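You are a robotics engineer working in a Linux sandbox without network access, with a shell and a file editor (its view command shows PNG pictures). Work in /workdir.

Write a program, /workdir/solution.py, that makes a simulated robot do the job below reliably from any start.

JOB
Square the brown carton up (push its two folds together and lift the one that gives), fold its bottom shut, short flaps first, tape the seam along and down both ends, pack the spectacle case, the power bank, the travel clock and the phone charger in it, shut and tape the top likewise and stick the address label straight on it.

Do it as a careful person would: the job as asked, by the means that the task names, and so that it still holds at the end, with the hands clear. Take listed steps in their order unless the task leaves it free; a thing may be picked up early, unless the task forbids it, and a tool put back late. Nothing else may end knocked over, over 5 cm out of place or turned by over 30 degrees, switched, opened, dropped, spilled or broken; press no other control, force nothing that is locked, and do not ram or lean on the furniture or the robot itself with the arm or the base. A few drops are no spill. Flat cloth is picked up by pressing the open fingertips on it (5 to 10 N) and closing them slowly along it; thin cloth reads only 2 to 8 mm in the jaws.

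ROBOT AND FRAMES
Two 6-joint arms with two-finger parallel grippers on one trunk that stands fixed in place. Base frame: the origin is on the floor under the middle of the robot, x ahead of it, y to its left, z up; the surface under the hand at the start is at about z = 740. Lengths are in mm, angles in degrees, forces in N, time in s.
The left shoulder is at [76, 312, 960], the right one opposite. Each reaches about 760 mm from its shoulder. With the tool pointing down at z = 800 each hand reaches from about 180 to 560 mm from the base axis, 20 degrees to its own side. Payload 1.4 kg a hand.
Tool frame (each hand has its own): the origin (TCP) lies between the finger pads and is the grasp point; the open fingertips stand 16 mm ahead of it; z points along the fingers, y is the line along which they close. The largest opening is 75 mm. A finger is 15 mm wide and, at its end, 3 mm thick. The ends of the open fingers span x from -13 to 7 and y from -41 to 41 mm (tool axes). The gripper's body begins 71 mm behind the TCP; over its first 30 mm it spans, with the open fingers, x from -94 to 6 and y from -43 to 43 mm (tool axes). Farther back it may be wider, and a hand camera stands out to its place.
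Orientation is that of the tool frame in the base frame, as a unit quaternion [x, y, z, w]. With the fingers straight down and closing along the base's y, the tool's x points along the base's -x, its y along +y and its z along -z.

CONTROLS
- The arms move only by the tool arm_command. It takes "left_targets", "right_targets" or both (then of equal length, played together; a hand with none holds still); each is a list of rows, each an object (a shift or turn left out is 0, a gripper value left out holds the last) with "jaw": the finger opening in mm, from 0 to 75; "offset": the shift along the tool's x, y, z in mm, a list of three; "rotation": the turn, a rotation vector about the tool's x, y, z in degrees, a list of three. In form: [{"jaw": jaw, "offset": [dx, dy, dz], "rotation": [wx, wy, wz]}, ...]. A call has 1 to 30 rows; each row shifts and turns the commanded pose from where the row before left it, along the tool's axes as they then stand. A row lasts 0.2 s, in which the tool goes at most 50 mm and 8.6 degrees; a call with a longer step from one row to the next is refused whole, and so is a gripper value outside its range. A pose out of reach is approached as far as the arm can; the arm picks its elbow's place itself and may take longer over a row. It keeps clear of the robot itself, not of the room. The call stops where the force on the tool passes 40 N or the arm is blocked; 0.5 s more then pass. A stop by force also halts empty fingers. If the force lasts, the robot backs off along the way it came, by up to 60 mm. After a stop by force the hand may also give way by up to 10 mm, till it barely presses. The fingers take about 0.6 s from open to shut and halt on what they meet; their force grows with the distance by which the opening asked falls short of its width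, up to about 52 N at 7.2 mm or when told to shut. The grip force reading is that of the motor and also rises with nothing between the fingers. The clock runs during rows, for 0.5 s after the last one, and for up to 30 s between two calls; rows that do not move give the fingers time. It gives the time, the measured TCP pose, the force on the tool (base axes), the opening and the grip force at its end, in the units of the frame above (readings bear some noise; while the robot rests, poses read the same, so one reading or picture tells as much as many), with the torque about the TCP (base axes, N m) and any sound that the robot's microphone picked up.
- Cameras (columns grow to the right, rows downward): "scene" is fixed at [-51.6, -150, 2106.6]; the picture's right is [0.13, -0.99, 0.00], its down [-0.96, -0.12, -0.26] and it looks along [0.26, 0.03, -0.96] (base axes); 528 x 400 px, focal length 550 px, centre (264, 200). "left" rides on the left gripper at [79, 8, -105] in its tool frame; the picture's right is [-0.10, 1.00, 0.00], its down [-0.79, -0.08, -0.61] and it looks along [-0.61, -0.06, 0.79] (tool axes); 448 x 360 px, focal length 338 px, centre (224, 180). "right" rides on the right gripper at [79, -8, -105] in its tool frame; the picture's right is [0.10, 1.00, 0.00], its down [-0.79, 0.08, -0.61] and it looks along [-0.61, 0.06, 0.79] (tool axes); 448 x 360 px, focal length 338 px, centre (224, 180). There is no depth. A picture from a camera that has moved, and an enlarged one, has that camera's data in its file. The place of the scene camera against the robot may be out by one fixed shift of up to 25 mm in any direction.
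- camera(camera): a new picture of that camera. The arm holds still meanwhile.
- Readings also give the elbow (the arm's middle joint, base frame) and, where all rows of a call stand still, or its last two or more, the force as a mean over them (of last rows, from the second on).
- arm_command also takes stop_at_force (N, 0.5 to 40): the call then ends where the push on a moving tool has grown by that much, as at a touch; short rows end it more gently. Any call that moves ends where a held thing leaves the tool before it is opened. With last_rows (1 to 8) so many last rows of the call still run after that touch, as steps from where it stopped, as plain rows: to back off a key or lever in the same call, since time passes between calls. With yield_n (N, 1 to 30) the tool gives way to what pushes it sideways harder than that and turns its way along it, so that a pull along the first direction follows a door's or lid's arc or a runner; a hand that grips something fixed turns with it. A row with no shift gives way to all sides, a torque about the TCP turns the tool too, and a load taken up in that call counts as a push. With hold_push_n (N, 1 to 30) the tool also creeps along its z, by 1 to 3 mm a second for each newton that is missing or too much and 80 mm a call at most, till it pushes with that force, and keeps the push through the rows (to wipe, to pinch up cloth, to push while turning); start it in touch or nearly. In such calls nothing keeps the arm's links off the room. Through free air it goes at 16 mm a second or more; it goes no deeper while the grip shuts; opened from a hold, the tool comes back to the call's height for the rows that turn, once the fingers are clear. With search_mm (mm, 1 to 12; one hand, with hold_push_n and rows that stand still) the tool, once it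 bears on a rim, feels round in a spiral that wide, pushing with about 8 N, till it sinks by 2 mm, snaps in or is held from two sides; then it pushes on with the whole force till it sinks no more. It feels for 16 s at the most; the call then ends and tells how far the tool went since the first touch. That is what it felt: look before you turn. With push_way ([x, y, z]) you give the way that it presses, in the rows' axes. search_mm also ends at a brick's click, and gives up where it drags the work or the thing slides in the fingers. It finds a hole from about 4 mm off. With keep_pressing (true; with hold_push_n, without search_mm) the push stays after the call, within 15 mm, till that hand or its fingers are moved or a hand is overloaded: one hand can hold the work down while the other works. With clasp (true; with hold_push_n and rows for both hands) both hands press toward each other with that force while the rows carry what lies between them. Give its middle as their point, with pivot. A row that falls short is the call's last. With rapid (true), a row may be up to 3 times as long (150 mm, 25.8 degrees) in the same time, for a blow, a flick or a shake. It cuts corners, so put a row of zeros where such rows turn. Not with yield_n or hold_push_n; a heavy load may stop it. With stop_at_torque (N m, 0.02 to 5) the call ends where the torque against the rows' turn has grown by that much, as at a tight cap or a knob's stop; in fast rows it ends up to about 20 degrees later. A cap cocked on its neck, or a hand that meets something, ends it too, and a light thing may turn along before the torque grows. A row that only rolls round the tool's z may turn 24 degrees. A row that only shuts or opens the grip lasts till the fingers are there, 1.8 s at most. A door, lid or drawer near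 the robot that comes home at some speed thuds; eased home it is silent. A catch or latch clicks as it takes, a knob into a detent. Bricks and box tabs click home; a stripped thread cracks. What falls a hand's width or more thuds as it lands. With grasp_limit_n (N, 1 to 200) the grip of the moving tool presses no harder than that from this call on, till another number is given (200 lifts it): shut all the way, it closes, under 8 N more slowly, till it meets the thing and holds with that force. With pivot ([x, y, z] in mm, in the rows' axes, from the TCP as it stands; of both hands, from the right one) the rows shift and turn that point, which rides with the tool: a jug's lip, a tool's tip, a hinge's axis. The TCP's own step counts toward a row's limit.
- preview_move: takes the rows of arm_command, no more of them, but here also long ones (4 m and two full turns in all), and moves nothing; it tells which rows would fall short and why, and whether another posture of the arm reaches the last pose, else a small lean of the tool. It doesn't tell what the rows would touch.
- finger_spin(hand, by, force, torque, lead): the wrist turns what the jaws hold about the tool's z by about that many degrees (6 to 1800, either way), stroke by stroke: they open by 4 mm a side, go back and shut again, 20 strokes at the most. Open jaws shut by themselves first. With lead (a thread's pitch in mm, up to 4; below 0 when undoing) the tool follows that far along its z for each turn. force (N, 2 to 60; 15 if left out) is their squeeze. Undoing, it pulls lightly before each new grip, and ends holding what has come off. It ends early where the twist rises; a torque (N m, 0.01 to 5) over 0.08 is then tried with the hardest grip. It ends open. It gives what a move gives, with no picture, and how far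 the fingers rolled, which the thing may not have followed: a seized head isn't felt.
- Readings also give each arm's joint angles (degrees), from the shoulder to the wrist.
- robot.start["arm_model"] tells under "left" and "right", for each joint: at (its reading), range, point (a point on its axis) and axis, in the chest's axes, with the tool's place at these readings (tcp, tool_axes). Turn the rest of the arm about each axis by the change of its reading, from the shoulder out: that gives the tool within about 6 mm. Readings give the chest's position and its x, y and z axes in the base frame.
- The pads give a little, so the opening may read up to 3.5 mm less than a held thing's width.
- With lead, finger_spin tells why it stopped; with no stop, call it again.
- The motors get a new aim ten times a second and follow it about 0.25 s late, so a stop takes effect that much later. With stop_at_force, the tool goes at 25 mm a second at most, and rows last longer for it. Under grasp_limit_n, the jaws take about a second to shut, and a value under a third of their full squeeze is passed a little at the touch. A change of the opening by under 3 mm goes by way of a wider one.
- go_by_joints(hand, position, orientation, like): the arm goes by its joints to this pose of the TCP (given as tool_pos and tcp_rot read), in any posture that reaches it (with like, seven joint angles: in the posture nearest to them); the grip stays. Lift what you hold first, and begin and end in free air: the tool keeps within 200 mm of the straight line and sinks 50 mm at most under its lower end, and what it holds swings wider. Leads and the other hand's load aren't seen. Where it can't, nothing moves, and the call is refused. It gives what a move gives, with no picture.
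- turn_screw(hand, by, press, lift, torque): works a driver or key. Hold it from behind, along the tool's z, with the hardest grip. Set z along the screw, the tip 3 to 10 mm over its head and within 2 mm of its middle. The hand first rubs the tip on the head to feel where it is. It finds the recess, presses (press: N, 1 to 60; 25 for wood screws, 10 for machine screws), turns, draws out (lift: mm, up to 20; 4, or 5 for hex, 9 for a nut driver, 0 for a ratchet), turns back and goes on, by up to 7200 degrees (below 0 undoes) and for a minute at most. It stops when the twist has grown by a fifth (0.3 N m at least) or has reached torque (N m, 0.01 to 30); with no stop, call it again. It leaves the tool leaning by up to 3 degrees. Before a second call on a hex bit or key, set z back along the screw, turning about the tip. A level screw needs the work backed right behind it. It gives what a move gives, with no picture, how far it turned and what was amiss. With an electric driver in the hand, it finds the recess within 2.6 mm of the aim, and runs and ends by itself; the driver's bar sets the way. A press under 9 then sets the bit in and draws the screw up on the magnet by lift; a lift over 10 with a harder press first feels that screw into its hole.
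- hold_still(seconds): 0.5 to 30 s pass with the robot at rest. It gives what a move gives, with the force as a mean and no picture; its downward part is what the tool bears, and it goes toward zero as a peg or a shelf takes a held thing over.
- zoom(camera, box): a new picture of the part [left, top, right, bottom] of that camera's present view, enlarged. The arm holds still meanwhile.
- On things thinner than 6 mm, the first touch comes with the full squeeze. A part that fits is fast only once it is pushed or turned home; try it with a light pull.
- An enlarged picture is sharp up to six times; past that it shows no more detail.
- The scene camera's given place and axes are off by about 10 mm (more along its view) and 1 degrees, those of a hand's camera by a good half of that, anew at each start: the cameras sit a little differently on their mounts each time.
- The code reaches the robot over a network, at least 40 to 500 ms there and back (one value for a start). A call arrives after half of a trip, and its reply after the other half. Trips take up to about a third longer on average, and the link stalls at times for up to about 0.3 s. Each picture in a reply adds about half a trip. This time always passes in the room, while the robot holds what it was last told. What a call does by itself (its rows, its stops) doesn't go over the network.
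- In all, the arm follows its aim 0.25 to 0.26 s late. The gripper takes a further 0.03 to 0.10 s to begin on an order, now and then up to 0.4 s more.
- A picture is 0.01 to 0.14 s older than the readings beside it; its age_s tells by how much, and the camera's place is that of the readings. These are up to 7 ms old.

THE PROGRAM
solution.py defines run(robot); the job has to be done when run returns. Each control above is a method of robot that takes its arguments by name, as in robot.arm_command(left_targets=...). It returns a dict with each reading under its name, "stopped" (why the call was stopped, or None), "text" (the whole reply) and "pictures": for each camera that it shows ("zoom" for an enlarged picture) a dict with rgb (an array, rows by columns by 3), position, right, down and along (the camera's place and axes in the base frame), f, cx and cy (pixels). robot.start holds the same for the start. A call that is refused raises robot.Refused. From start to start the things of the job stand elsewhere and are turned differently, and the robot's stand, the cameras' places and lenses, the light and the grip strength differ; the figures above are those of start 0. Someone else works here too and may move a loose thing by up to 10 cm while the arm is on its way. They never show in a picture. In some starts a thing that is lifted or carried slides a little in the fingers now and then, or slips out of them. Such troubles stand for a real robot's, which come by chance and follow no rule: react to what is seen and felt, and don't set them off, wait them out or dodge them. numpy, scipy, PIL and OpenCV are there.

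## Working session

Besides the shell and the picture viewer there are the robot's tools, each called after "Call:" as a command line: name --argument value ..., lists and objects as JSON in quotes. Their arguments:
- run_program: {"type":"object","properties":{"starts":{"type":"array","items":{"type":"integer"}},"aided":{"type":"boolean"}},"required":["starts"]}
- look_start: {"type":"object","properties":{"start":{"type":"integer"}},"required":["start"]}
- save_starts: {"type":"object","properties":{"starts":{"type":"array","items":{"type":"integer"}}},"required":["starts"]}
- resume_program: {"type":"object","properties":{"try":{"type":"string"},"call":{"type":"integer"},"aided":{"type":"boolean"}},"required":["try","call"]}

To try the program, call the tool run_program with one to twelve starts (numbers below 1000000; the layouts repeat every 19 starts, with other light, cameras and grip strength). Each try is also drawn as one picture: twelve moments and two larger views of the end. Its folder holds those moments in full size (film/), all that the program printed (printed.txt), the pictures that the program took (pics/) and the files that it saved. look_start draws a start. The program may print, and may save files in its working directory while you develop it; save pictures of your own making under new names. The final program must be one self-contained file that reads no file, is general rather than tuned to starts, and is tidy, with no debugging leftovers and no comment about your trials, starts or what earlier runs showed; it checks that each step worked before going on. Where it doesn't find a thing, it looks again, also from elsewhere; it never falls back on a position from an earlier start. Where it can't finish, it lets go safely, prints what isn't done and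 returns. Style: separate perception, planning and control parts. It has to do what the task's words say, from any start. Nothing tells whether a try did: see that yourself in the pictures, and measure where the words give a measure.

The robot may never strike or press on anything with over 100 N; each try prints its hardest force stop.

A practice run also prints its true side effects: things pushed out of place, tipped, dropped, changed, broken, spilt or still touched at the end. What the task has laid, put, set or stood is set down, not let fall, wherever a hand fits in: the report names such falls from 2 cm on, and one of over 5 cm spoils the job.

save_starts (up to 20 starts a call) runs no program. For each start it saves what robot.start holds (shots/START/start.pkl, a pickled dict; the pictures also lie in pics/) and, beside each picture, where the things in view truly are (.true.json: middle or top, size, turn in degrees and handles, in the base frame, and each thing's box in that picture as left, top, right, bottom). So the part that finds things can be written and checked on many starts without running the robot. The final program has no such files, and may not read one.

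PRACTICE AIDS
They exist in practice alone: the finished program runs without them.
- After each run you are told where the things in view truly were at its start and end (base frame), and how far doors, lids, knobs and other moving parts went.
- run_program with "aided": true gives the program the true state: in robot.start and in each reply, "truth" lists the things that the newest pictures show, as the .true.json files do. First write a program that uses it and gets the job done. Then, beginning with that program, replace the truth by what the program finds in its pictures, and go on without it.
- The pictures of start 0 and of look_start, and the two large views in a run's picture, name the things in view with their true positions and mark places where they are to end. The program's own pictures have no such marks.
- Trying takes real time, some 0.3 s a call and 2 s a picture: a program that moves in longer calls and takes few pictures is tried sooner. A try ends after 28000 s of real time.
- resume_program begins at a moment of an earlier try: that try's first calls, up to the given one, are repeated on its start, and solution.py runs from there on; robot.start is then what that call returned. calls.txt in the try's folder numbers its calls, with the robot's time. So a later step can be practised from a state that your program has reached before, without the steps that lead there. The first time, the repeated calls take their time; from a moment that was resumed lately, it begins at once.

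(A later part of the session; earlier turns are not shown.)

```bash
cd /workdir; ls; wc -l src/*.py; cat build.sh; cat dev/harness.py
```

```text
build.sh
dev
pics
runs
shots
solution.py
src
start0
states
v
   167 src/10_geometry.py
   193 src/20_robot.py
   164 src/30_things.py
   174 src/40_views.py
   250 src/45_finding.py
   185 src/50_planning.py
   369 src/55_movements.py
   194 src/60_control.py
   276 src/65_handling.py
   556 src/70_job.py
  2528 total
#!/bin/bash
# build.sh "dict(stop=3)"  -> development build;  build.sh final -> the finished file
cd /workdir
if [ "$1" = final ]; then cat src/*.py | grep -v -E '^\s*(dbg|keep)\(' > solution.py
else (echo "import os; os.environ['OMP_NUM_THREADS']=os.environ['OPENBLAS_NUM_THREADS']='1'"; cat src/*.py; sed "s|__CFG__|${1:-dict()}|" dev/harness.py; cat dev/patch.py 2>/dev/null) > solution.py; cp solution.py dev/sol.py; fi
python3 -c "import ast;ast.parse(open('solution.py').read())"

# ---- development harness (not part of the final file) ----
import os, pickle, time, sys, traceback, hashlib, json, io
np.set_printoptions(precision=1, suppress=True, linewidth=200)
cv2.setNumThreads(1)
CFG = __CFG__
class _H: n = 0; truth = {}; log = None; last = None; t0 = time.time(); k = 0
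def _f(a): return '%.1f' % a if isinstance(a, (float, np.floating)) else '{' + ' '.join(f'{k}={_f(v)}' for k, v in a.items()) + '}' if isinstance(a, dict) else str(a)
def leads(tracks, batch, reply):
    m = re.search(r'in row (\d+)', reply['stopped'] or ''); row = batch[int(m[1]) - 1 if m else -1]; o = []
    for h in tracks:
        d = apart(h.tool(row[h][0]), h.tool(h.read))
        if d[0] > 95 or m: o += ['lead', h.name[0], '%.0f/%.0f' % d, np.round(row[h][0] - h.read).astype(int)]
    return o
def dbg(*a, echo=False):
    if not a: return
    print('#', _H.n, *map(_f, a), file=_H.log, flush=True)
    if echo: print('<%d %s>' % (_H.n, str(a[1])[:60]), end=' ')
class _P(pickle.Pickler):
    def persistent_id(s, o):
        if isinstance(o, _Spy): return '@robot'
        if callable(o) and 'patch.<locals>' in getattr(o, '__qualname__', ''): return '@robot'
        if isinstance(o, type) and globals().get(o.__name__) is o and o.__module__ == __name__: return o.__name__
class _U(pickle.Unpickler):
    def persistent_load(s, k): return getattr(_H, 'spy', None) if k == '@robot' else globals()[k]
def _dump(o, f):
    with open(f, 'wb') as g: _P(g).dump(o)
def _load(f): return _U(open(f, 'rb')).load()
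def keep(name, data):
    _H.k += 1; _dump((data, _H.truth), f'k_{_H.n:04d}_{name}.pkl')
def _key(r): return hashlib.md5(repr([round(r['clock'], 0) * 0, r['left_joint angles'], r['right_joint angles']]).encode()).hexdigest()[:12]
def T(name): return _H.truth.get(name)
def tr(*names):
    o = []
    for k, t in _H.truth.items():
        if 'now' in t and abs(t['now']) > 2.5 and not names: o.append(''.join(w[0] for w in k.split()) + ':%.0f' % t['now'] + '?' * (t['n'] < _H.n))
        if k in names or (k == 'brown carton' and not names): o.append('%s %d,%d,%d y%d t%d' % (k[-6:], *t['centre'], t['yaw'], t['tilt']) + '?' * (t['n'] < _H.n))
    return ' '.join(sorted(o))
def vs_truth(th, pose):
    t = T(th.name) or T('red ' + th.name)
    if pose is None: return 'none'
    p = place(pose, (-141.5, 51, 0) if 'gun' in th.name else (0, 0, 0))[:2]; o = '%.0f,%.0f/%.0f' % (*p, heading(pose))
    return o + (' err %.1f,%.1f/%.1f' % (*(p - t['centre'][:2]), wrap(heading(pose) - t['yaw'] - 90 * ('gun' not in th.name), th.symmetry)) if t else '')
def carton_vs_truth(c):
    o = '%.0f,%.0f/%.1f c%.1f f%s' % (c.x, c.y, c.yaw, c.corner, np.round(c.flaps).astype(int)); t = T('brown carton')
    if not t: return o
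    e = min((c.wall(k)[0][:3, 3] - t['centre'] for k in (0, 1)), key=norm)
    return o + ' err %s | %s' % (e, tr())
class _Spy:
    def __init__(s, r): s._r = r; s.start = r.start; s.Refused = r.Refused; s._see(r.start)
    def _see(s, r):
        for t in r.get('truth') or []: _H.truth[t['name'].replace('brown carton ', '')] = dict(t, n=_H.n)
        if 'left_tool_pos' in r: _H.last = r
    def __getattr__(s, name):
        def call(**kw):
            try: r = getattr(s._r, name)(**kw)
            except s.Refused as e: dbg('REFUSED', name, e); raise
            _H.n += 1; s._see(r)
            ex = ' | '.join(l for l in r['text'].split('\n') if not l.startswith(('left_', 'right_', 'chest', 'clock', 'left joints', 'right joints', 'stops so far')))
            if name not in ('camera', 'zoom', 'preview_move'): print(_H.n, name[:3], ' '.join(f"{h[0]}{np.round(r[h+'_tool_pos']).astype(int).tolist()} w{r[h+'_width']:.0f}".replace(', ', ',') for h in ('left', 'right') if h + '_targets' in kw or kw.get('hand') == h), tr(), '!! ' + ex if ex else '', file=_H.log, flush=True)
            return r
        return call
def run(robot):
    _H.log = open('log.txt', 'w'); _H.spy = spy = _Spy(robot); first = 0
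    if robot.start['clock'] > 0:
        f = CFG.get('state') or f'/workdir/states/{_key(robot.start)}.pkl'
        job, first, _H.n, _H.truth = _load(f); spy._see(robot.start); job.driver._take(robot.start); first = CFG.get('first', first)
    else: job = Job(spy)
    if 'patch' in globals(): patch(job)
    for k, (name, step) in list(enumerate(job.steps()))[first:CFG.get('stop')]:
        dbg('STEP', k, name)
        try: job.attempt(step, CFG.get('tries', 3))
        except Exception as e:
            dbg(traceback.format_exc()); print('FAIL', k, name, _H.n, repr(e)[:200]); break
        job.driver.wait(0.5)
        _dump((job, k + 1, _H.n, _H.truth), f'/workdir/states/{_key(_H.last)}.pkl'); _dump((job, k + 1, _H.n, _H.truth), f'state_{k + 1}.pkl')
        print(f'{k + 1}@{_H.n}', end=' '); dbg('DONE', k, 'clock', _H.last['clock'], 'real', time.time() - _H.t0, 'cpu', time.process_time())
    print('real', round(time.time() - _H.t0), 'cpu', round(time.process_time()))
def explain(P, paths, ignore=(), touching=(), alone=False):
    o = []; J = {}; W = {}
    for arm, aims in paths.items():
        J[arm] = q = arm.solve(np.array([a.pose for a in aims])); W[arm] = w = max(arm.width if a.jaw is None else a.jaw for a in aims)
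        l = q + arm.effort_for(q, [a.force for a in aims], aims[0].at) / STIFFNESS
        for tag, z in (('', q), ('*', l)):
            m = np.minimum(z - arm.offsets - JOINT_RANGE[0], JOINT_RANGE[1] - z + arm.offsets); i, j = np.unravel_index(m.argmin(), m.shape)
            if m.min() < 5 and (not tag or np.abs(l - q)[i].max() > 1): o.append(f'{arm.name[0]}{i}{tag}J{j + 1}={z[i, j]:.0f}')
        for n in P.obstacles:
            if n in ignore: continue
            g = P.room_gap(arm, l if n == 'robot' else q, w, set(P.obstacles) - {n}, touching)
            if g.min() < 7:
                c, r = arm.spheres(q[g.argmin()], w); s = np.abs(np.min([b.distance(c) - r for b in P.obstacles[n]], 0) - g.min()).argmin()
                o.append(f'{arm.name[0]}{g.argmin()}s{s}:{n[-7:]}={g.min():.0f}')
    if not alone:
        a = next(iter(paths)); b = P.other(a); g = P.arm_gap(a, J[a], W[a], J.get(b), W.get(b))
        if g.min() < 8: o.append(f'arms{g.argmin()}={g.min():.0f}')
    C = {a: a.commands_for(J[a], a.effort_for(J[a], [m.force for m in paths[a]], paths[a][0].at)) for a in paths}
    for a in paths:
        c, r = a.spheres(C[a], W[a], as_read=True)
        for k, b in enumerate(ROBOT_BODY):
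            g = b.distance(c[..., :-3, :]) - r[:-3]; i, j = np.unravel_index(g.argmin(), g.shape)
            if g.min() < 16: o.append(f'G{k}{a.name[0]}{i}s{j - len(r)}={g.min():.0f}')
    if len(C) == 2:
        g = sphere_gaps(*[x for a in C for x in a.spheres(C[a], W[a], as_read=True)])
        if g.min() < 12: o.append(f'Garms{g.argmin()}={g.min():.0f}')
    return ' '.join(o)
class _C(float): pass
_best = Planner.best
def _best2(P, paths_for, settings, penalty=None, **k):
    ch, c = _best(P, paths_for, settings, penalty, **k); c = _C(c); c.why = explain(P, paths_for(**ch), **k) + (' pen%.1f' % penalty(**ch) if penalty else ''); return ch, c
Planner.best = _best2
_f0 = _f
def _f(a): return '%.1f %s' % (a, a.why) if isinstance(a, _C) else _f0(a)
def snap(job, name):
    job.driver.wait(0.5); _dump((job, 0, _H.n, _H.truth), f'/workdir/states/{name}.pkl'); print(name, '@', _H.n)
def zoom_at(job, camera, point, half, name):
    p = job.driver.robot.camera(camera=camera)['pictures'][camera]; d = np.array(point) - p['position']; z = d @ p['along']
    u, v, h = p['cx'] + p['f'] * (d @ p['right']) / z, p['cy'] + p['f'] * (d @ p['down']) / z, p['f'] * half / z
    H, W = np.shape(p['rgb'])[:2]; box = [int(max(u - h, 0)), int(max(v - .8 * h, 0)), int(min(u + h, W)), int(min(v + .8 * h, H))]
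    cv2.imwrite(f'z_{name}.png', np.array(job.driver.robot.zoom(camera=camera, box=box)['pictures']['zoom']['rgb'], np.uint8)[..., ::-1])
_route = Planner.route
def _route2(P, arm, goal, jaw=None, ignore=()):
    try: return _route(P, arm, goal, jaw, ignore)
    except Setback as e: raise Setback(f"{e} [from: {explain(P, {arm: [Aim(arm.pose, jaw)]}, ignore)}] [to: {explain(P, {arm: [Aim(arm.tool(goal), jaw)]}, ignore)}]")
Planner.route = _route2
```

```bash
cd /workdir; cat src/70_job.py
```

```text
# ======================================================================================================
# THE JOB
# ======================================================================================================

class Job(Worker):
    """The steps of the job."""

    def __init__(self, robot):
        super().__init__(robot)
        self.station = None         # where the carton stands while it is worked on
        self.gun_home = None
        self.views = []             # the pictures taken for the calibration
        self.taped = set()          # the ends of the carton that have their strip
        self.labelling = None

    def calibrate(self):
        """Learns the arms' and the cameras' errors from pictures of the leaflet, and where that stands."""
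        obstacles = self.planner.obstacles
        obstacles['unseen things'] = [Box(shift(600, 0, TABLE), vec(600, 1500, 100))]
        obstacles['leaflet'] = [Box(shift(830, -250, TABLE), vec(300, 350, 300))]
        obstacles['unseen back'] = [Box(shift(740, 0, 1000), vec(100, 1500, 900))]
        calibration, views, target = Calibration(self.hands), [], vec(600, -230, TABLE + 130)
        for _ in range(3):
            tours = [self.planner.varied_look_postures(hand, target, 11) for hand in self.hands]
            for postures in zip(*tours):
                self.travel(dict(zip(self.hands, postures)), OPEN)
                views += self.driver.views(self.hands)
            matches = matched_features(views)
            miss = calibration.fit(views, matches)
            self.leaflet = find_leaflet(feature_points(views, matches, 0.8), 3, self.rng)
            dbg('cal', len(matches[0]), '%.2f' % miss, self.leaflet.pose[:3, 3], self.leaflet.half, self.leaflet.pose[:3, 2] * 10, T('carton leaflet'))
            if self.leaflet and len(matches[0]) > 1500 and miss < 0.8:
                obstacles['leaflet'] = [self.leaflet]
                obstacles['unseen back'] = [Box(shift(self.leaflet.pose[0, 3] + 210, 0, 1000), vec(100, 1500, 900))]
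                self.views = views
                return
            target = self.leaflet.pose[:3, 3] if self.leaflet else target + (0, 200, 0)
        raise Setback('the cameras could not be calibrated')

    def leaflet_foot(self, y):
        """The x at which the leaflet meets the table."""
        normal, middle = self.leaflet.pose[:3, 2], self.leaflet.pose[:3, 3]
        return middle[0] - normal[1:] @ (vec(y, TABLE) - middle[1:]) / normal[0]

    def survey(self):
        """Finds the table's edges and all the things."""
        views = self.sweep_table()
        Calibration(self.hands).fit(self.views + views, matched_features(self.views + views))
        self.views = []
        for hand in self.hands:
            hand.table_tint = table_tint([view for view in views if view.arm is hand])
        self.table = TableTop(views, self.leaflet.pose[0, 3] + 20)
        keep('survey', (views, self.leaflet))
        dbg('table', self.table.outline.min(0), self.table.outline.max(0))
        things = sorted((self.gun, self.feeder, *self.items), key=lambda thing: 'white' in thing.colours)
        missing = [thing for thing in things if not self.spot(thing, views)]
        if missing:
            self.seek(missing)
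        self.gun_home = self.gun.pose
        middle = self.leaflet.pose[1, 3]
        rough, _ = find_carton(Carton(self.leaflet_foot(middle) - 170, middle), views, roam=120)
        self.note(rough)
        self.lay_out()

    def lay_out(self):
        """Chooses the carton's station, in reach of both arms between the table's edge and the leaflet."""
        right_end = self.table.outline[:, 0, 1].min()
        self.planner.obstacles['unseen things'] = [Box(shift(700, right_end - 215, TABLE), vec(700, 200, 200))]
        y = -122.0
        x = next(x for x in range(415, 600, 5) if self.table.room([(x - WIDTH / 2, y)]) > 22)
        self.station = min(x, self.leaflet_foot(y) - WIDTH / 2 - 16), y, 1.5
        dbg('station', self.station)

    def needed_slide(self):
        """How far the flat carton has to go from the robot, and can go, before it is opened."""
        reach = np.vstack(self.carton.solids())[:, 0]
        return max(min(DECK.corners()[:, 0].max() + 48 - reach.min(), self.leaflet_foot(self.carton.y) - 14 - reach.max()), 0)

    def make_room(self):
        """Moves aside the items that lie where the hands and the carton will need to be."""
        station = on_table(*self.station)
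        zones = [Box(station @ shift(-20, -100), vec(125, 270, 200)), Box(station @ shift(-100), vec(100, 150, 200))]
        for slid in (0, self.needed_slide()):
            fold = on_table(self.carton.x, self.carton.y, self.carton.yaw) @ shift(slid, Squaring.FOLD)
            zones += [Box(fold @ shift(25, -80), vec(90, 230, 200)), Box(fold @ shift(0, -100), vec(135, 140, 200))]
        for item in sorted(self.items, key=lambda item: -item.pose[1, 3]):
            if min(zone.distance(item.solids()[0]).min() for zone in zones) < 0:
                self.move_item(item, product(range(240, 560, 30), range(40, 400, 30)),
                               lambda pose: self.crowding(item, pose, zones) + norm(pose[:2, 3] - (340, 200)) / 200)

    def plan_squaring(self):
        slide = self.needed_slide()

        def paths(**settings):
            way = Squaring(self.carton, slide, **settings)
            return {self.left: [way.left(12, 40), way.left(12, 2), way.left(0, 2, -way.push(0) - 2 * UP),
                                way.left(angle=60), way.left(angle=95), way.left(150, 130, angle=95)],
                    self.right: [way.right(20, 40), way.right(20, 2), way.right(0, 8, way.push(0)),
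                                 way.right(angle=60), way.right(angle=95), way.right(angle=140)]}

        settings = dict(x=(0, 12), left_tilt=(38, 8), left_late_tilt=(53, 4), left_lean=(-5, 15), right_tilt=(35, 5),
                        right_lean=(-8, 12))
        chosen, cost = self.planner.best(paths, settings, ignore=('carton',), touching=('table',))
        dbg('squaring', slide, chosen, cost)
        return Squaring(self.carton, slide, **chosen)

    def square_up(self):
        """Pushes the folds together, lifts the right one and carries it well past square, as the card springs back."""
        left, right, move = self.left, self.right, self.driver.move
        self.see_carton(self.carton)
        way = self.plan_squaring()
        groove = (7, 8.5, 5.5, 7)[self.failures]    # how high the right fingertips meet the fold

        def tips():
            return place(inv(way.frame), [left.tip, right.tip])

        def at_fold(out, angle, force=(0, 0, 0)):
            return way.right(out, right_level + np.interp(angle, (0, 90), (groove, -2)), force, angle)

        self.travel({left: way.left(12, 45), right: way.right(16, 45)}, 0)
        move({left: way.left(12, 12), right: way.right(16, 12)}, BRISK)
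        move({left: way.left(12, -2, (0, 0, -3)), right: way.right(16, -2, (0, 0, -3))}, CREEP, rest=1)
        (_, stop, left_level), (_, _, right_level) = tips()
        dbg('levels', tips().ravel())
        for out in (14, 6):
            move({right: at_fold(out, way.first_angle)}, CREEP)
            self.driver.settle(right, tolerance=0.8)
        way.left_fold = stop
        self.possible = [way.opened_to(corner) for corner in (2, 25, 55, 87)]
        move({right: at_fold(-3, way.first_angle, (0, 2, 0))}, CREEP)
        dbg('contact', tips().ravel())
        out = np.clip(stop - tips()[1, 1] - LENGTH - WIDTH * cos(way.first_angle), -4, 12)
        for angle in way.stages():
            push = way.push(angle)
            move({left: way.left(0, left_level, -push - 2 * UP, angle), right: at_fold(out, angle, push)}, rest=angle < 15)
            radius = norm((tips()[1] - tips()[0])[1:] + (LENGTH + 2, 0))
            dbg(angle, radius, tips().ravel(), tr())
            if abs(radius + 3 - WIDTH) > 15:
                raise Setback('the fingers slid off the fold')

        def over(angle, force):
            return at_fold(out, angle, force * unit(vec(0, cos(angle), -sin(angle) - 2 * (angle > 136))))

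        self.note(way.opened_to(87))
        move({right: over(95, 4)})
        move({left: [left.here(), left.here().moved(along(way.frame, 0, 25, 50))]})
        move({left: way.left(135, 130, angle=95)}, BRISK)
        move({right: [over(angle, 4 - (angle > 136)) for angle in (105, 115, 125, 135, 141, 146)]})
        dbg('over', tips().ravel(), tr())
        self.driver.wait(16)
        move({right: [over(angle, 0) for angle in (135, 125, 105, 85)]})
        move({right: right.aim.moved(along(way.frame, 0, -50, 40))})
        self.see_carton(self.carton, loose=(10,), others=self.possible[:3])
        if self.carton.corner < 78:
            raise Setback('the carton sprang back')

    def stationed(self, carton, turned=0.0):
        """The carton as it would be at its station, drawn back from there if it would touch the leaflet."""
        x, y, yaw = self.station
        placed = replace(carton, x=x, y=y, yaw=yaw + turned, corner=90.0)
        return replace(placed, x=x + min(self.leaflet_foot(y) - 10 - np.vstack(placed.solids())[:, 0].max(), 0))

    def at_station(self, slack=1.0):
        distance, angle = apart(self.carton.pose, self.stationed(self.carton).pose)
        return distance < 12 * slack and angle < 2 * slack and abs(self.carton.corner - 90) < 4

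    def set_straight(self, slack=1.0):
        """Clasps the carton and sets it down again till it stands square at its station."""
        for _ in range(3):
            if not self.at_station(slack):
                self.tumble(0)

    def tumble(self, angle=90, **outcome):
        """Turns the carton over by an angle and sets it down at its station."""
        if angle and self.carton.lying == outcome['lying']:
            return

        def way_for(yaw, **settings):
            return Tumble(self.carton, self.stationed(replace(self.carton, **outcome), yaw * angle / 90), angle, **settings)

        def paths(**settings):
            way = way_for(**settings)
            return self.both(lambda side: way.approach(side)[:1] + way.carry(side)[::2] + way.leave(side)[2:])

        def penalty(**settings):
            turning, landing = way_for(**settings).swept()
            return sum(2 * shortfall(box.distance(turning).min(), 8 + angle / 6) + shortfall(box.distance(landing).min(), 8)
                       for box in (self.leaflet, DECK, *self.feeder.boxes()))

        settings = dict(Tumble.SETTINGS, yaw=(0, 14))
        if self.carton.lying and not angle:
            settings['middle'] = (-55, 8)       # one fingertip over the other keeps the end walls upright
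        chosen, cost = self.planner.best(paths, settings, penalty, ignore=('carton',))
        dbg('tumble', chosen, cost)
        if cost > 15 and angle and not self.at_station(2):
            self.tumble(0)
            return self.tumble(angle, **outcome)
        way = way_for(**chosen)
        self.travel(self.both(lambda side: way.approach(side)[0]), way.JAW)
        self.driver.move(self.both(lambda side: way.approach(side)[1:] + way.carry(side)[:2]))
        dbg('span', norm(self.left.tip - self.right.tip), self.left.error(), self.right.error(), tr())
        if abs(norm(self.left.tip - self.right.tip) - way.SPAN) > 20:
            self.driver.move(self.both(lambda side: way.carry(side)[:1] + way.approach(side)[::-1]))
            raise Setback('the hands missed the carton')
        self.possible = [way.after, self.stationed(self.carton)]
        self.driver.move(self.both(lambda side: way.carry(side)[2:-2]), 70)
        dbg('turned', norm(self.left.tip - self.right.tip), self.left.error(), self.right.error(), tr())
        self.driver.move(self.both(lambda side: way.carry(side)[-2:]), CREEP)
        dbg('down', norm(self.left.tip - self.right.tip), self.left.error(), self.right.error(), tr())
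        self.driver.move(self.both(way.leave))
        self.see_carton(way.after, loose=(5,), others=self.possible[1:] if angle else ())
        if self.carton.lying != way.after.lying:
            raise Setback('the carton did not turn over')

    def shift_gun(self, pose_for, settings, paths_for=lambda pose: []):
        """Lifts the gun a little and lays it down at the best of the poses that some settings give."""
        def way_for(tilt, roll, last_roll, **others):
            return gun_grip(tilt, roll), gun_grip(tilt, last_roll), pose_for(**others)

        def paths(**chosen):
            grip, last_grip, pose = way_for(**chosen)
            return {self.right: [Aim(at, Gun.JAW).moved(up * UP) for at in (self.gun.pose @ grip, pose @ last_grip)
                                 for up in (0, self.HOVER)] + paths_for(pose)}

        def plan():
            chosen, cost = self.planner.best(
                paths, dict(tilt=(0, 15), roll=(0, 10), last_roll=(0, 6), **settings),
                lambda **chosen: self.gun_crowding(way_for(**chosen)[2]), ignore=(self.gun.name,), touching=('table',), alone=True)
            dbg('gun shift', chosen, cost)
            return way_for(**chosen)

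        _, last_grip, pose = self.pick_up(self.right, self.gun, plan)
        self.set_down(self.right, self.gun, last_grip, pose)

    def gun_crowding(self, pose):
        centres, radii = place(pose, Gun.SPHERES[:, :3]), Gun.SPHERES[:, 3]
        flat = on_table(self.carton.x, self.carton.y, self.carton.yaw)
        others = [self.leaflet, DECK, *self.planner.obstacles['unseen things'],
                  Box(on_table(*self.station), vec(130, 250, 200)), Box(flat, vec(110, Squaring.FOLD + 85, 200))]
        return (shortfall(self.table.room([place(pose, Gun.MASS_CENTRE)]), 40)
                + shortfall(min((box.distance(centres) - radii).min() for box in others), 25))

    def ready_gun(self):
        """Turns the gun on the table, if need be, so that the wrist can take it the way round that taping needs."""
        def taking(pose):
            return [Aim(pose @ Taping.GRIP, Gun.JAW).moved(up * UP) for up in (0, self.HOVER)]

        def pose_for(x, y, turned):
            return shift(x, y) @ self.gun.pose @ shift(*Gun.ROLL) @ rz(turned) @ shift(*-vec(*Gun.ROLL))

        strain = self.planner.strain({self.right: taking(self.gun.pose)}, (self.gun.name,), ('table',), alone=True)
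        if strain + self.gun_crowding(self.gun.pose) > 1:
            self.shift_gun(pose_for, dict(x=(0, 60), y=(0, 60), turned=(20, 30)), lambda pose: taking(pose @ rz(-3)))

    def return_gun(self):
        """Lays the gun back as it was found."""
        for _ in range(3):
            self.inspect(self.right, self.gun)
            distance, angle = apart(self.gun.pose @ shift(*Gun.MASS_CENTRE), self.gun_home @ shift(*Gun.MASS_CENTRE))
            if distance < 20 and angle < 10:
                return
            self.shift_gun(lambda: self.gun_home, {})
        raise Setback('the tape gun does not stay in its place')

    def fold(self, folding):
        """Folds two opposite flaps in, far and long enough for their creases to take a set."""
< truncated lines 267-268 >
...g(self.carton, **settings).outline),
                                         folding.SETTINGS, lambda **settings: folding(self.carton, **settings).penalty(),
                                         ignore=('carton',))
        dbg('fold', chosen, cost)
        way = folding(self.carton, **chosen)
        self.travel(self.both(way.approach), 0)
        self.possible = [way.folded_to(way.RESTING), *way.half_done()]
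        for sides in way.turns():
            self.push_flaps(way, [hand for hand in self.hands if hand.side in sides])
        self.driver.wait(8)
        went_down = [hand.side for hand in self.hands if norm(hand.error()) < 30]
        self.driver.move(self.both(way.leave))
        dbg('left', went_down, tr())
        self.see_carton(way.folded_to(way.RESTING, went_down), loose=(3, 15, 15), others=way.half_done())
        if not all(map(folding(self.carton).is_set, way.FLAPS)):
            raise Setback('a flap did not go down')

    def push_flaps(self, way, hands):
        """Pushes the flaps of some hands in, stage by stage, and harder where they catch."""
        reached = -np.inf
        for angle, force in way.STAGES:
            for extra in way.HARDER.get(angle, (0,)):
                if reached < angle - 3 or angle > 60:
                    self.driver.move({hand: way.aim(hand.side, angle + 3 * extra, force + extra * way.SHARE[hand.side])
                                      for hand in hands})
                    reached = np.mean([way.reached(hand.side, hand.tip) for hand in hands])
                    dbg((angle, force + extra), reached, self.left.error(), self.right.error(), tr())

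    def hold_shut(self):
        """Presses both long flaps down with the left fingers, one on each side of the seam."""
        if self.carton.flaps == SHUT:
            self.see_carton(replace(self.carton, flaps=AJAR), loose=(3, 15, 15))
        self.set_straight()
        chosen, cost = self.planner.best(lambda **settings: {self.left: holding_down(self.carton, **settings)},
                                         dict(tilt=(42, 5)), ignore=('carton',), alone=True)
        dbg('hold', chosen, cost)
        first, *further = holding_down(self.carton, **chosen)
        self.travel({self.left: first}, first.jaw)
        for aim in further:
            self.driver.move({self.left: aim})
            dbg('hold', self.left.error(), tr())
        if abs(self.left.error()[2]) > 12:
            raise Setback('the flaps do not lie flat')
        self.see_carton(replace(self.carton, flaps=SHUT), hands=[self.right])
        self.possible = [replace(self.carton, flaps=AJAR)]

    def roll(self, aims, speed=SLOW, laying=True):
        """Rolls the gun along a part of its way. The tape is heard to rip off the roll as it is laid, and to snap if it parts."""
        self.driver.move({self.right: aims}, speed, rest=1)
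        dbg('roll', place(inv(self.carton.top), place(self.right.pose, self.right.aim.at)), self.right.error(), ''.join(s[0] for s in self.driver.sounds), tr())
        if norm(self.right.error()) > 20:
            raise Setback('the roller left its way')
        if 'snap' in self.driver.sounds or (laying and 'rip' not in self.driver.sounds):
            raise Setback('the tape did not run on')
        if laying:
            self.driver.sounds.clear()

    def tape(self, end):
        """Lays one strip up the right wall, along the seam and down the left wall."""
        if end not in self.taped:
            self.hold_shut()
            way = self.plan_taping()
            self.pick_up(self.right, self.gun, lambda: (way.grip,))
            far, near = way.approach()
            self.travel({self.right: far}, speed=1.5 * BRISK)
            self.driver.move({self.right: near})
            self.driver.settle(self.right, tolerance=1.5)
            self.lay_strip(way)
            self.taped.add(end)
            self.set_down(self.right, self.gun, way.grip, self.gun.pose)
        self.see_carton(replace(self.carton, flaps=SHUT))
        dbg('taped', '%.2f' % taped_share(self.carton_views, self.carton))
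        if taped_share(self.carton_views, self.carton) < 0.75:
            self.taped.remove(end)
            raise Setback('the seam is not covered')

    def lay_strip(self, way):
        left, right, move = self.left, self.right, self.driver.move
        (over, *pinning), (easing, *parting) = way.pinning(), way.parting()
        self.driver.sounds.clear()
        move({right: way.up_the_wall()[:3]}, rest=1)
        self.roll(way.up_the_wall()[3:], 1.5 * CREEP)
        self.roll(way.onto_the_top(), 1.5 * CREEP, laying=False)
        self.driver.settle(right, tolerance=3)
        self.roll(way.first_half())
        move({left: [left.here(), left.here().moved((0, 25, 35))]})
        self.stand_aside(left)
        self.roll(way.second_half())
        self.roll(way.off_the_top(), CREEP, laying=False)
        self.travel({left: over}, 0)
        move({left: pinning})
        self.roll(way.down_the_wall()[:2], 1.5 * CREEP)
        move({right: way.down_the_wall()[2:]}, 1.5 * CREEP, rest=1)
        dbg('end', right.error(), self.driver.sounds)
        move({right: easing})
        move({left: [left.here(), over]})
        self.stand_aside(left)
        move({right: parting})
        dbg('parted', right.error(), self.driver.sounds)
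        if 'snap' not in self.driver.sounds:
            raise Setback('the tape did not part')

    def plan_taping(self):
        def paths(**settings):
            way = Taping(self.carton, **settings)
            self.right.load = self.gun.load(way.grip)
            over, _, pressing = way.pinning()
            return {self.left: [aside(1), aside(1), over, pressing, pressing, pressing],
                    self.right: [way.up_the_wall()[1], *way.off_the_top()[::3], *way.down_the_wall()[::2], way.parting()[0]]}

        chosen, cost = self.planner.best(paths, Taping.SETTINGS, ignore=(self.gun.name,), touching=('carton', 'table'))
        dbg('taping', chosen, cost)
        self.right.load = Load()
        return Taping(self.carton, **chosen)

    def in_carton(self, item):
        x, y, _ = place(inv(self.carton.pose), item.pose[:3, 3])
        return abs(x) < WIDTH / 2 and abs(y) < LENGTH / 2

    def hand_over(self, item, grip):
        """The left hand lays an item where the right one can take it by a grip."""
        def penalty(pose):
            return (self.crowding(item, pose, room=25) + self.best_side(self.right, item, pose, grip)[1]
                    + (norm(pose[:2, 3] - (320, 70)) / 60) ** 2)

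        self.move_item(item, self.BETWEEN_HANDS, penalty)

    def pack(self, item):
        """Sets an item down in its place in the carton."""
        if self.in_carton(item):
            return
        right, move = self.right, self.driver.move
        chosen, cost = self.planner.best(lambda yaw: {right: Packing(self.carton, item, yaw).way_in()},
                                         dict(yaw=(0, 2.5)), ignore=('carton', *Packing.SLOTS), alone=True)
        dbg('packing', item.name, chosen, cost)
        way = Packing(self.carton, item, **chosen)

        def plan():
            if self.best_side(right, item, item.pose, way.grip)[1] > 3:
                self.hand_over(item, way.grip)
            self.stand_aside(self.left)
            return self.best_side(right, item, item.pose, way.grip)

        self.pick_up(right, item, plan)
        entry, *further = way.way_in()
        self.travel({right: entry}, speed=1.5 * BRISK, rest=3)
        self.driver.settle(right, tolerance=2)
        move({right: further}, 1.5 * SLOW)
        self.driver.settle(right, tolerance=2)
        move({right: way.aim(-5)}, 1.5 * CREEP)
        dbg('placed', right.error(), tr(item.name, 'brown carton'))
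        if right.error()[2] > 16 + 8 * self.failures:
            move({right: way.way_in()[::-1]})
            raise Setback(f'the {item.name} does not go down into its place')
        right.load, item.pose = Load(), way.pose
        if self.driver.grip(right, item.width + 7) < item.width + 5.5:
            self.driver.grip(right, right.width - 1.5)      # or the fingers would wedge in the carton
        move({right: further[-1]})
        if item is self.items[0]:
            move({right: way.making_room()})
        move({right: [further[0], entry]}, BRISK)
        dbg('out', tr(item.name, 'brown carton'))
        self.note(item)
        self.see_carton(self.carton)
        self.check_packed(item)

    def check_packed(self, item):
        corners, = item.solids()
        dbg('seen', '%.2f' % seen_share(self.carton_views, corners, item.colours))
        if seen_share(self.carton_views, corners, item.colours) < 0.2:
            from_above = self.look({self.right: (corners[::5], item.pose[:3, 3] + 400 * UP)})
            if seen_share(from_above, corners, item.colours) < 0.2:
                self.lost.append(item)
                raise Setback(f'the {item.name} is not seen in its place')

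    def plan_labelling(self):
        plans = []
        for flip in (-1, 1):
            def paths(**settings):
                way = Labelling(self.feeder, flip, **settings)
                return {self.left: way.to_feeder() + way.from_feeder() + way.laying(self.carton) + way.leaving(self.carton)}

            chosen, cost = self.planner.best(paths, Labelling.SETTINGS, ignore=(self.feeder.name, 'carton'), alone=True)
            dbg('label', flip, chosen, cost)
            plans.append((Labelling(self.feeder, flip, **chosen), cost))
        return min(plans, key=lambda plan: plan[1])[0]

    def take_label(self):
        """Peels the label off the feeder with the left hand."""
        left, right, move = self.left, self.right, self.driver.move
        self.stand_aside(right)
        self.inspect(left, self.feeder)
        way = self.labelling = self.plan_labelling()
        first, *further = way.to_feeder()
        self.travel({left: first}, first.jaw, rest=3)
        move({left: further})
        self.driver.settle(left)
        self.driver.grip(left, 0)
        move({left: way.from_feeder()})
        dbg('taken', tr('address label'))
        left.load, held = way.load(), way.in_fingers(left.pose)
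        views = self.look({right: (held, held.mean(axis=0) + (30, -200, 220))})
        dbg('held', '%.2f' % seen_share(views, held, self.feeder.colours))
        keep('label', (views, held))
        if seen_share(views, held, self.feeder.colours) < 0.15 and self.spot(self.feeder, views, near=50):
            left.load = Load()
            raise Setback('the label did not come off the feeder')

    def lay_label(self):
        """The left hand lays the label on the top, and the right one pins its far end while the left lets go."""
        left, right, move, way = self.left, self.right, self.driver.move, self.labelling
        if not left.load:
            return
        self.stand_aside(right)
        first, *further = way.laying(self.carton)
        self.travel({left: first}, speed=BRISK, rest=3)
        self.driver.settle(left)
        move({left: further}, CREEP)
        left.load = Load()
        dbg('laid', left.error(), tr('address label', 'brown carton'))
        over, near, pressing = self.plan_pressing(way.target(self.carton), 38)
        self.travel({right: over}, 0)
        move({right: [near, pressing]})
        self.driver.grip(left, 10)
        move({left: way.leaving(self.carton)}, CREEP)
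        dbg('left', left.error(), tr('address label', 'brown carton'))
        self.stand_aside(left)
        move({right: [near, over]})
        self.press_along(way.target(self.carton), (0, -38))

    def plan_pressing(self, label_pose, x):
        chosen, cost = self.planner.best(lambda **settings: {self.right: pressing_on(label_pose, x, **settings)},
                                         dict(tilt=(25, 10), lean=(-10, 15)), touching=('carton',))
        dbg('press', chosen, cost)
        return pressing_on(label_pose, x, **chosen)

    def press_along(self, label_pose, places):
        for x in places:
            over, near, pressing = self.plan_pressing(label_pose, x)
            self.travel({self.right: over}, 0)
            self.driver.move({self.right: [near, pressing]}, rest=2)
            self.driver.move({self.right: [near, over]})
        dbg('pressed', tr('address label', 'brown carton'))

    def check_label(self):
        self.see_carton(self.carton)
        label = Feeder.label_at(self.carton.top[2, 3] - TABLE)
        label.pose = self.labelling.target(self.carton) @ shift(z=-label.high[2])
        pose, quality = find_thing(label, self.carton_views, where=lambda spot: norm(spot - label.pose[:2, 3]) < 60)
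        dbg('label', '%.2f' % quality, pose is not None and (place(inv(self.carton.top), pose[:3, 3]), heading(inv(label.pose) @ pose)))
        if quality < 0.45:
            raise Setback('the label is not seen on the carton')
        if abs(wrap(heading(inv(label.pose) @ pose), 180)) > 10:
            raise Setback('the label is askew')

    def steps(self):
        def shutting(end):
            return [(f'folding the short {end} flaps', lambda: self.fold(ShortFolding)),
                    (f'folding the long {end} flaps', lambda: self.fold(LongFolding)),
                    (f'taping the {end}', lambda: self.tape(end))]

        return [('calibrating', self.calibrate), ('finding the things', self.survey), ('making room', self.make_room),
                ('laying the tape gun ready', self.ready_gun), ('squaring the carton up', self.square_up),
                ('standing it up', lambda: self.tumble(lying=False)), *shutting('bottom'),
                ('laying the carton down', lambda: self.tumble(lying=True, other_end_shut=True, flaps=UPRIGHT)),
                ('standing it on its bottom', lambda: self.tumble(lying=False)),
                *[(f'packing the {item.name}', lambda item=item: self.pack(item)) for item in self.items],
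                *shutting('top'), ('taking the label', self.take_label), ('sticking the label on', self.lay_label),
                ('laying the tape gun back', self.return_gun), ('checking the label', self.check_label),
                ('taking the hands clear', lambda: self.stand_aside(*self.hands))]

    def give_up(self):
        """Lets go safely and leaves the place as tidy as it can."""
        for act in (self.recover, *[self.return_gun] * (self.gun_home is not None), lambda: self.stand_aside(*self.hands)):
            with suppress(Setback, self.driver.robot.Refused):
                act()


def run(robot):
    job = Job(robot)
    steps = job.steps()
    for number, (_, step) in enumerate(steps):
        try:
            job.attempt(step)
        except Setback as setback:
            job.give_up()
            print(f'Stopped, as {setback}. Not done: ' + ', '.join(name for name, _ in steps[number:]) + '.')
            return
    print('The carton is packed, taped and labelled.')
```

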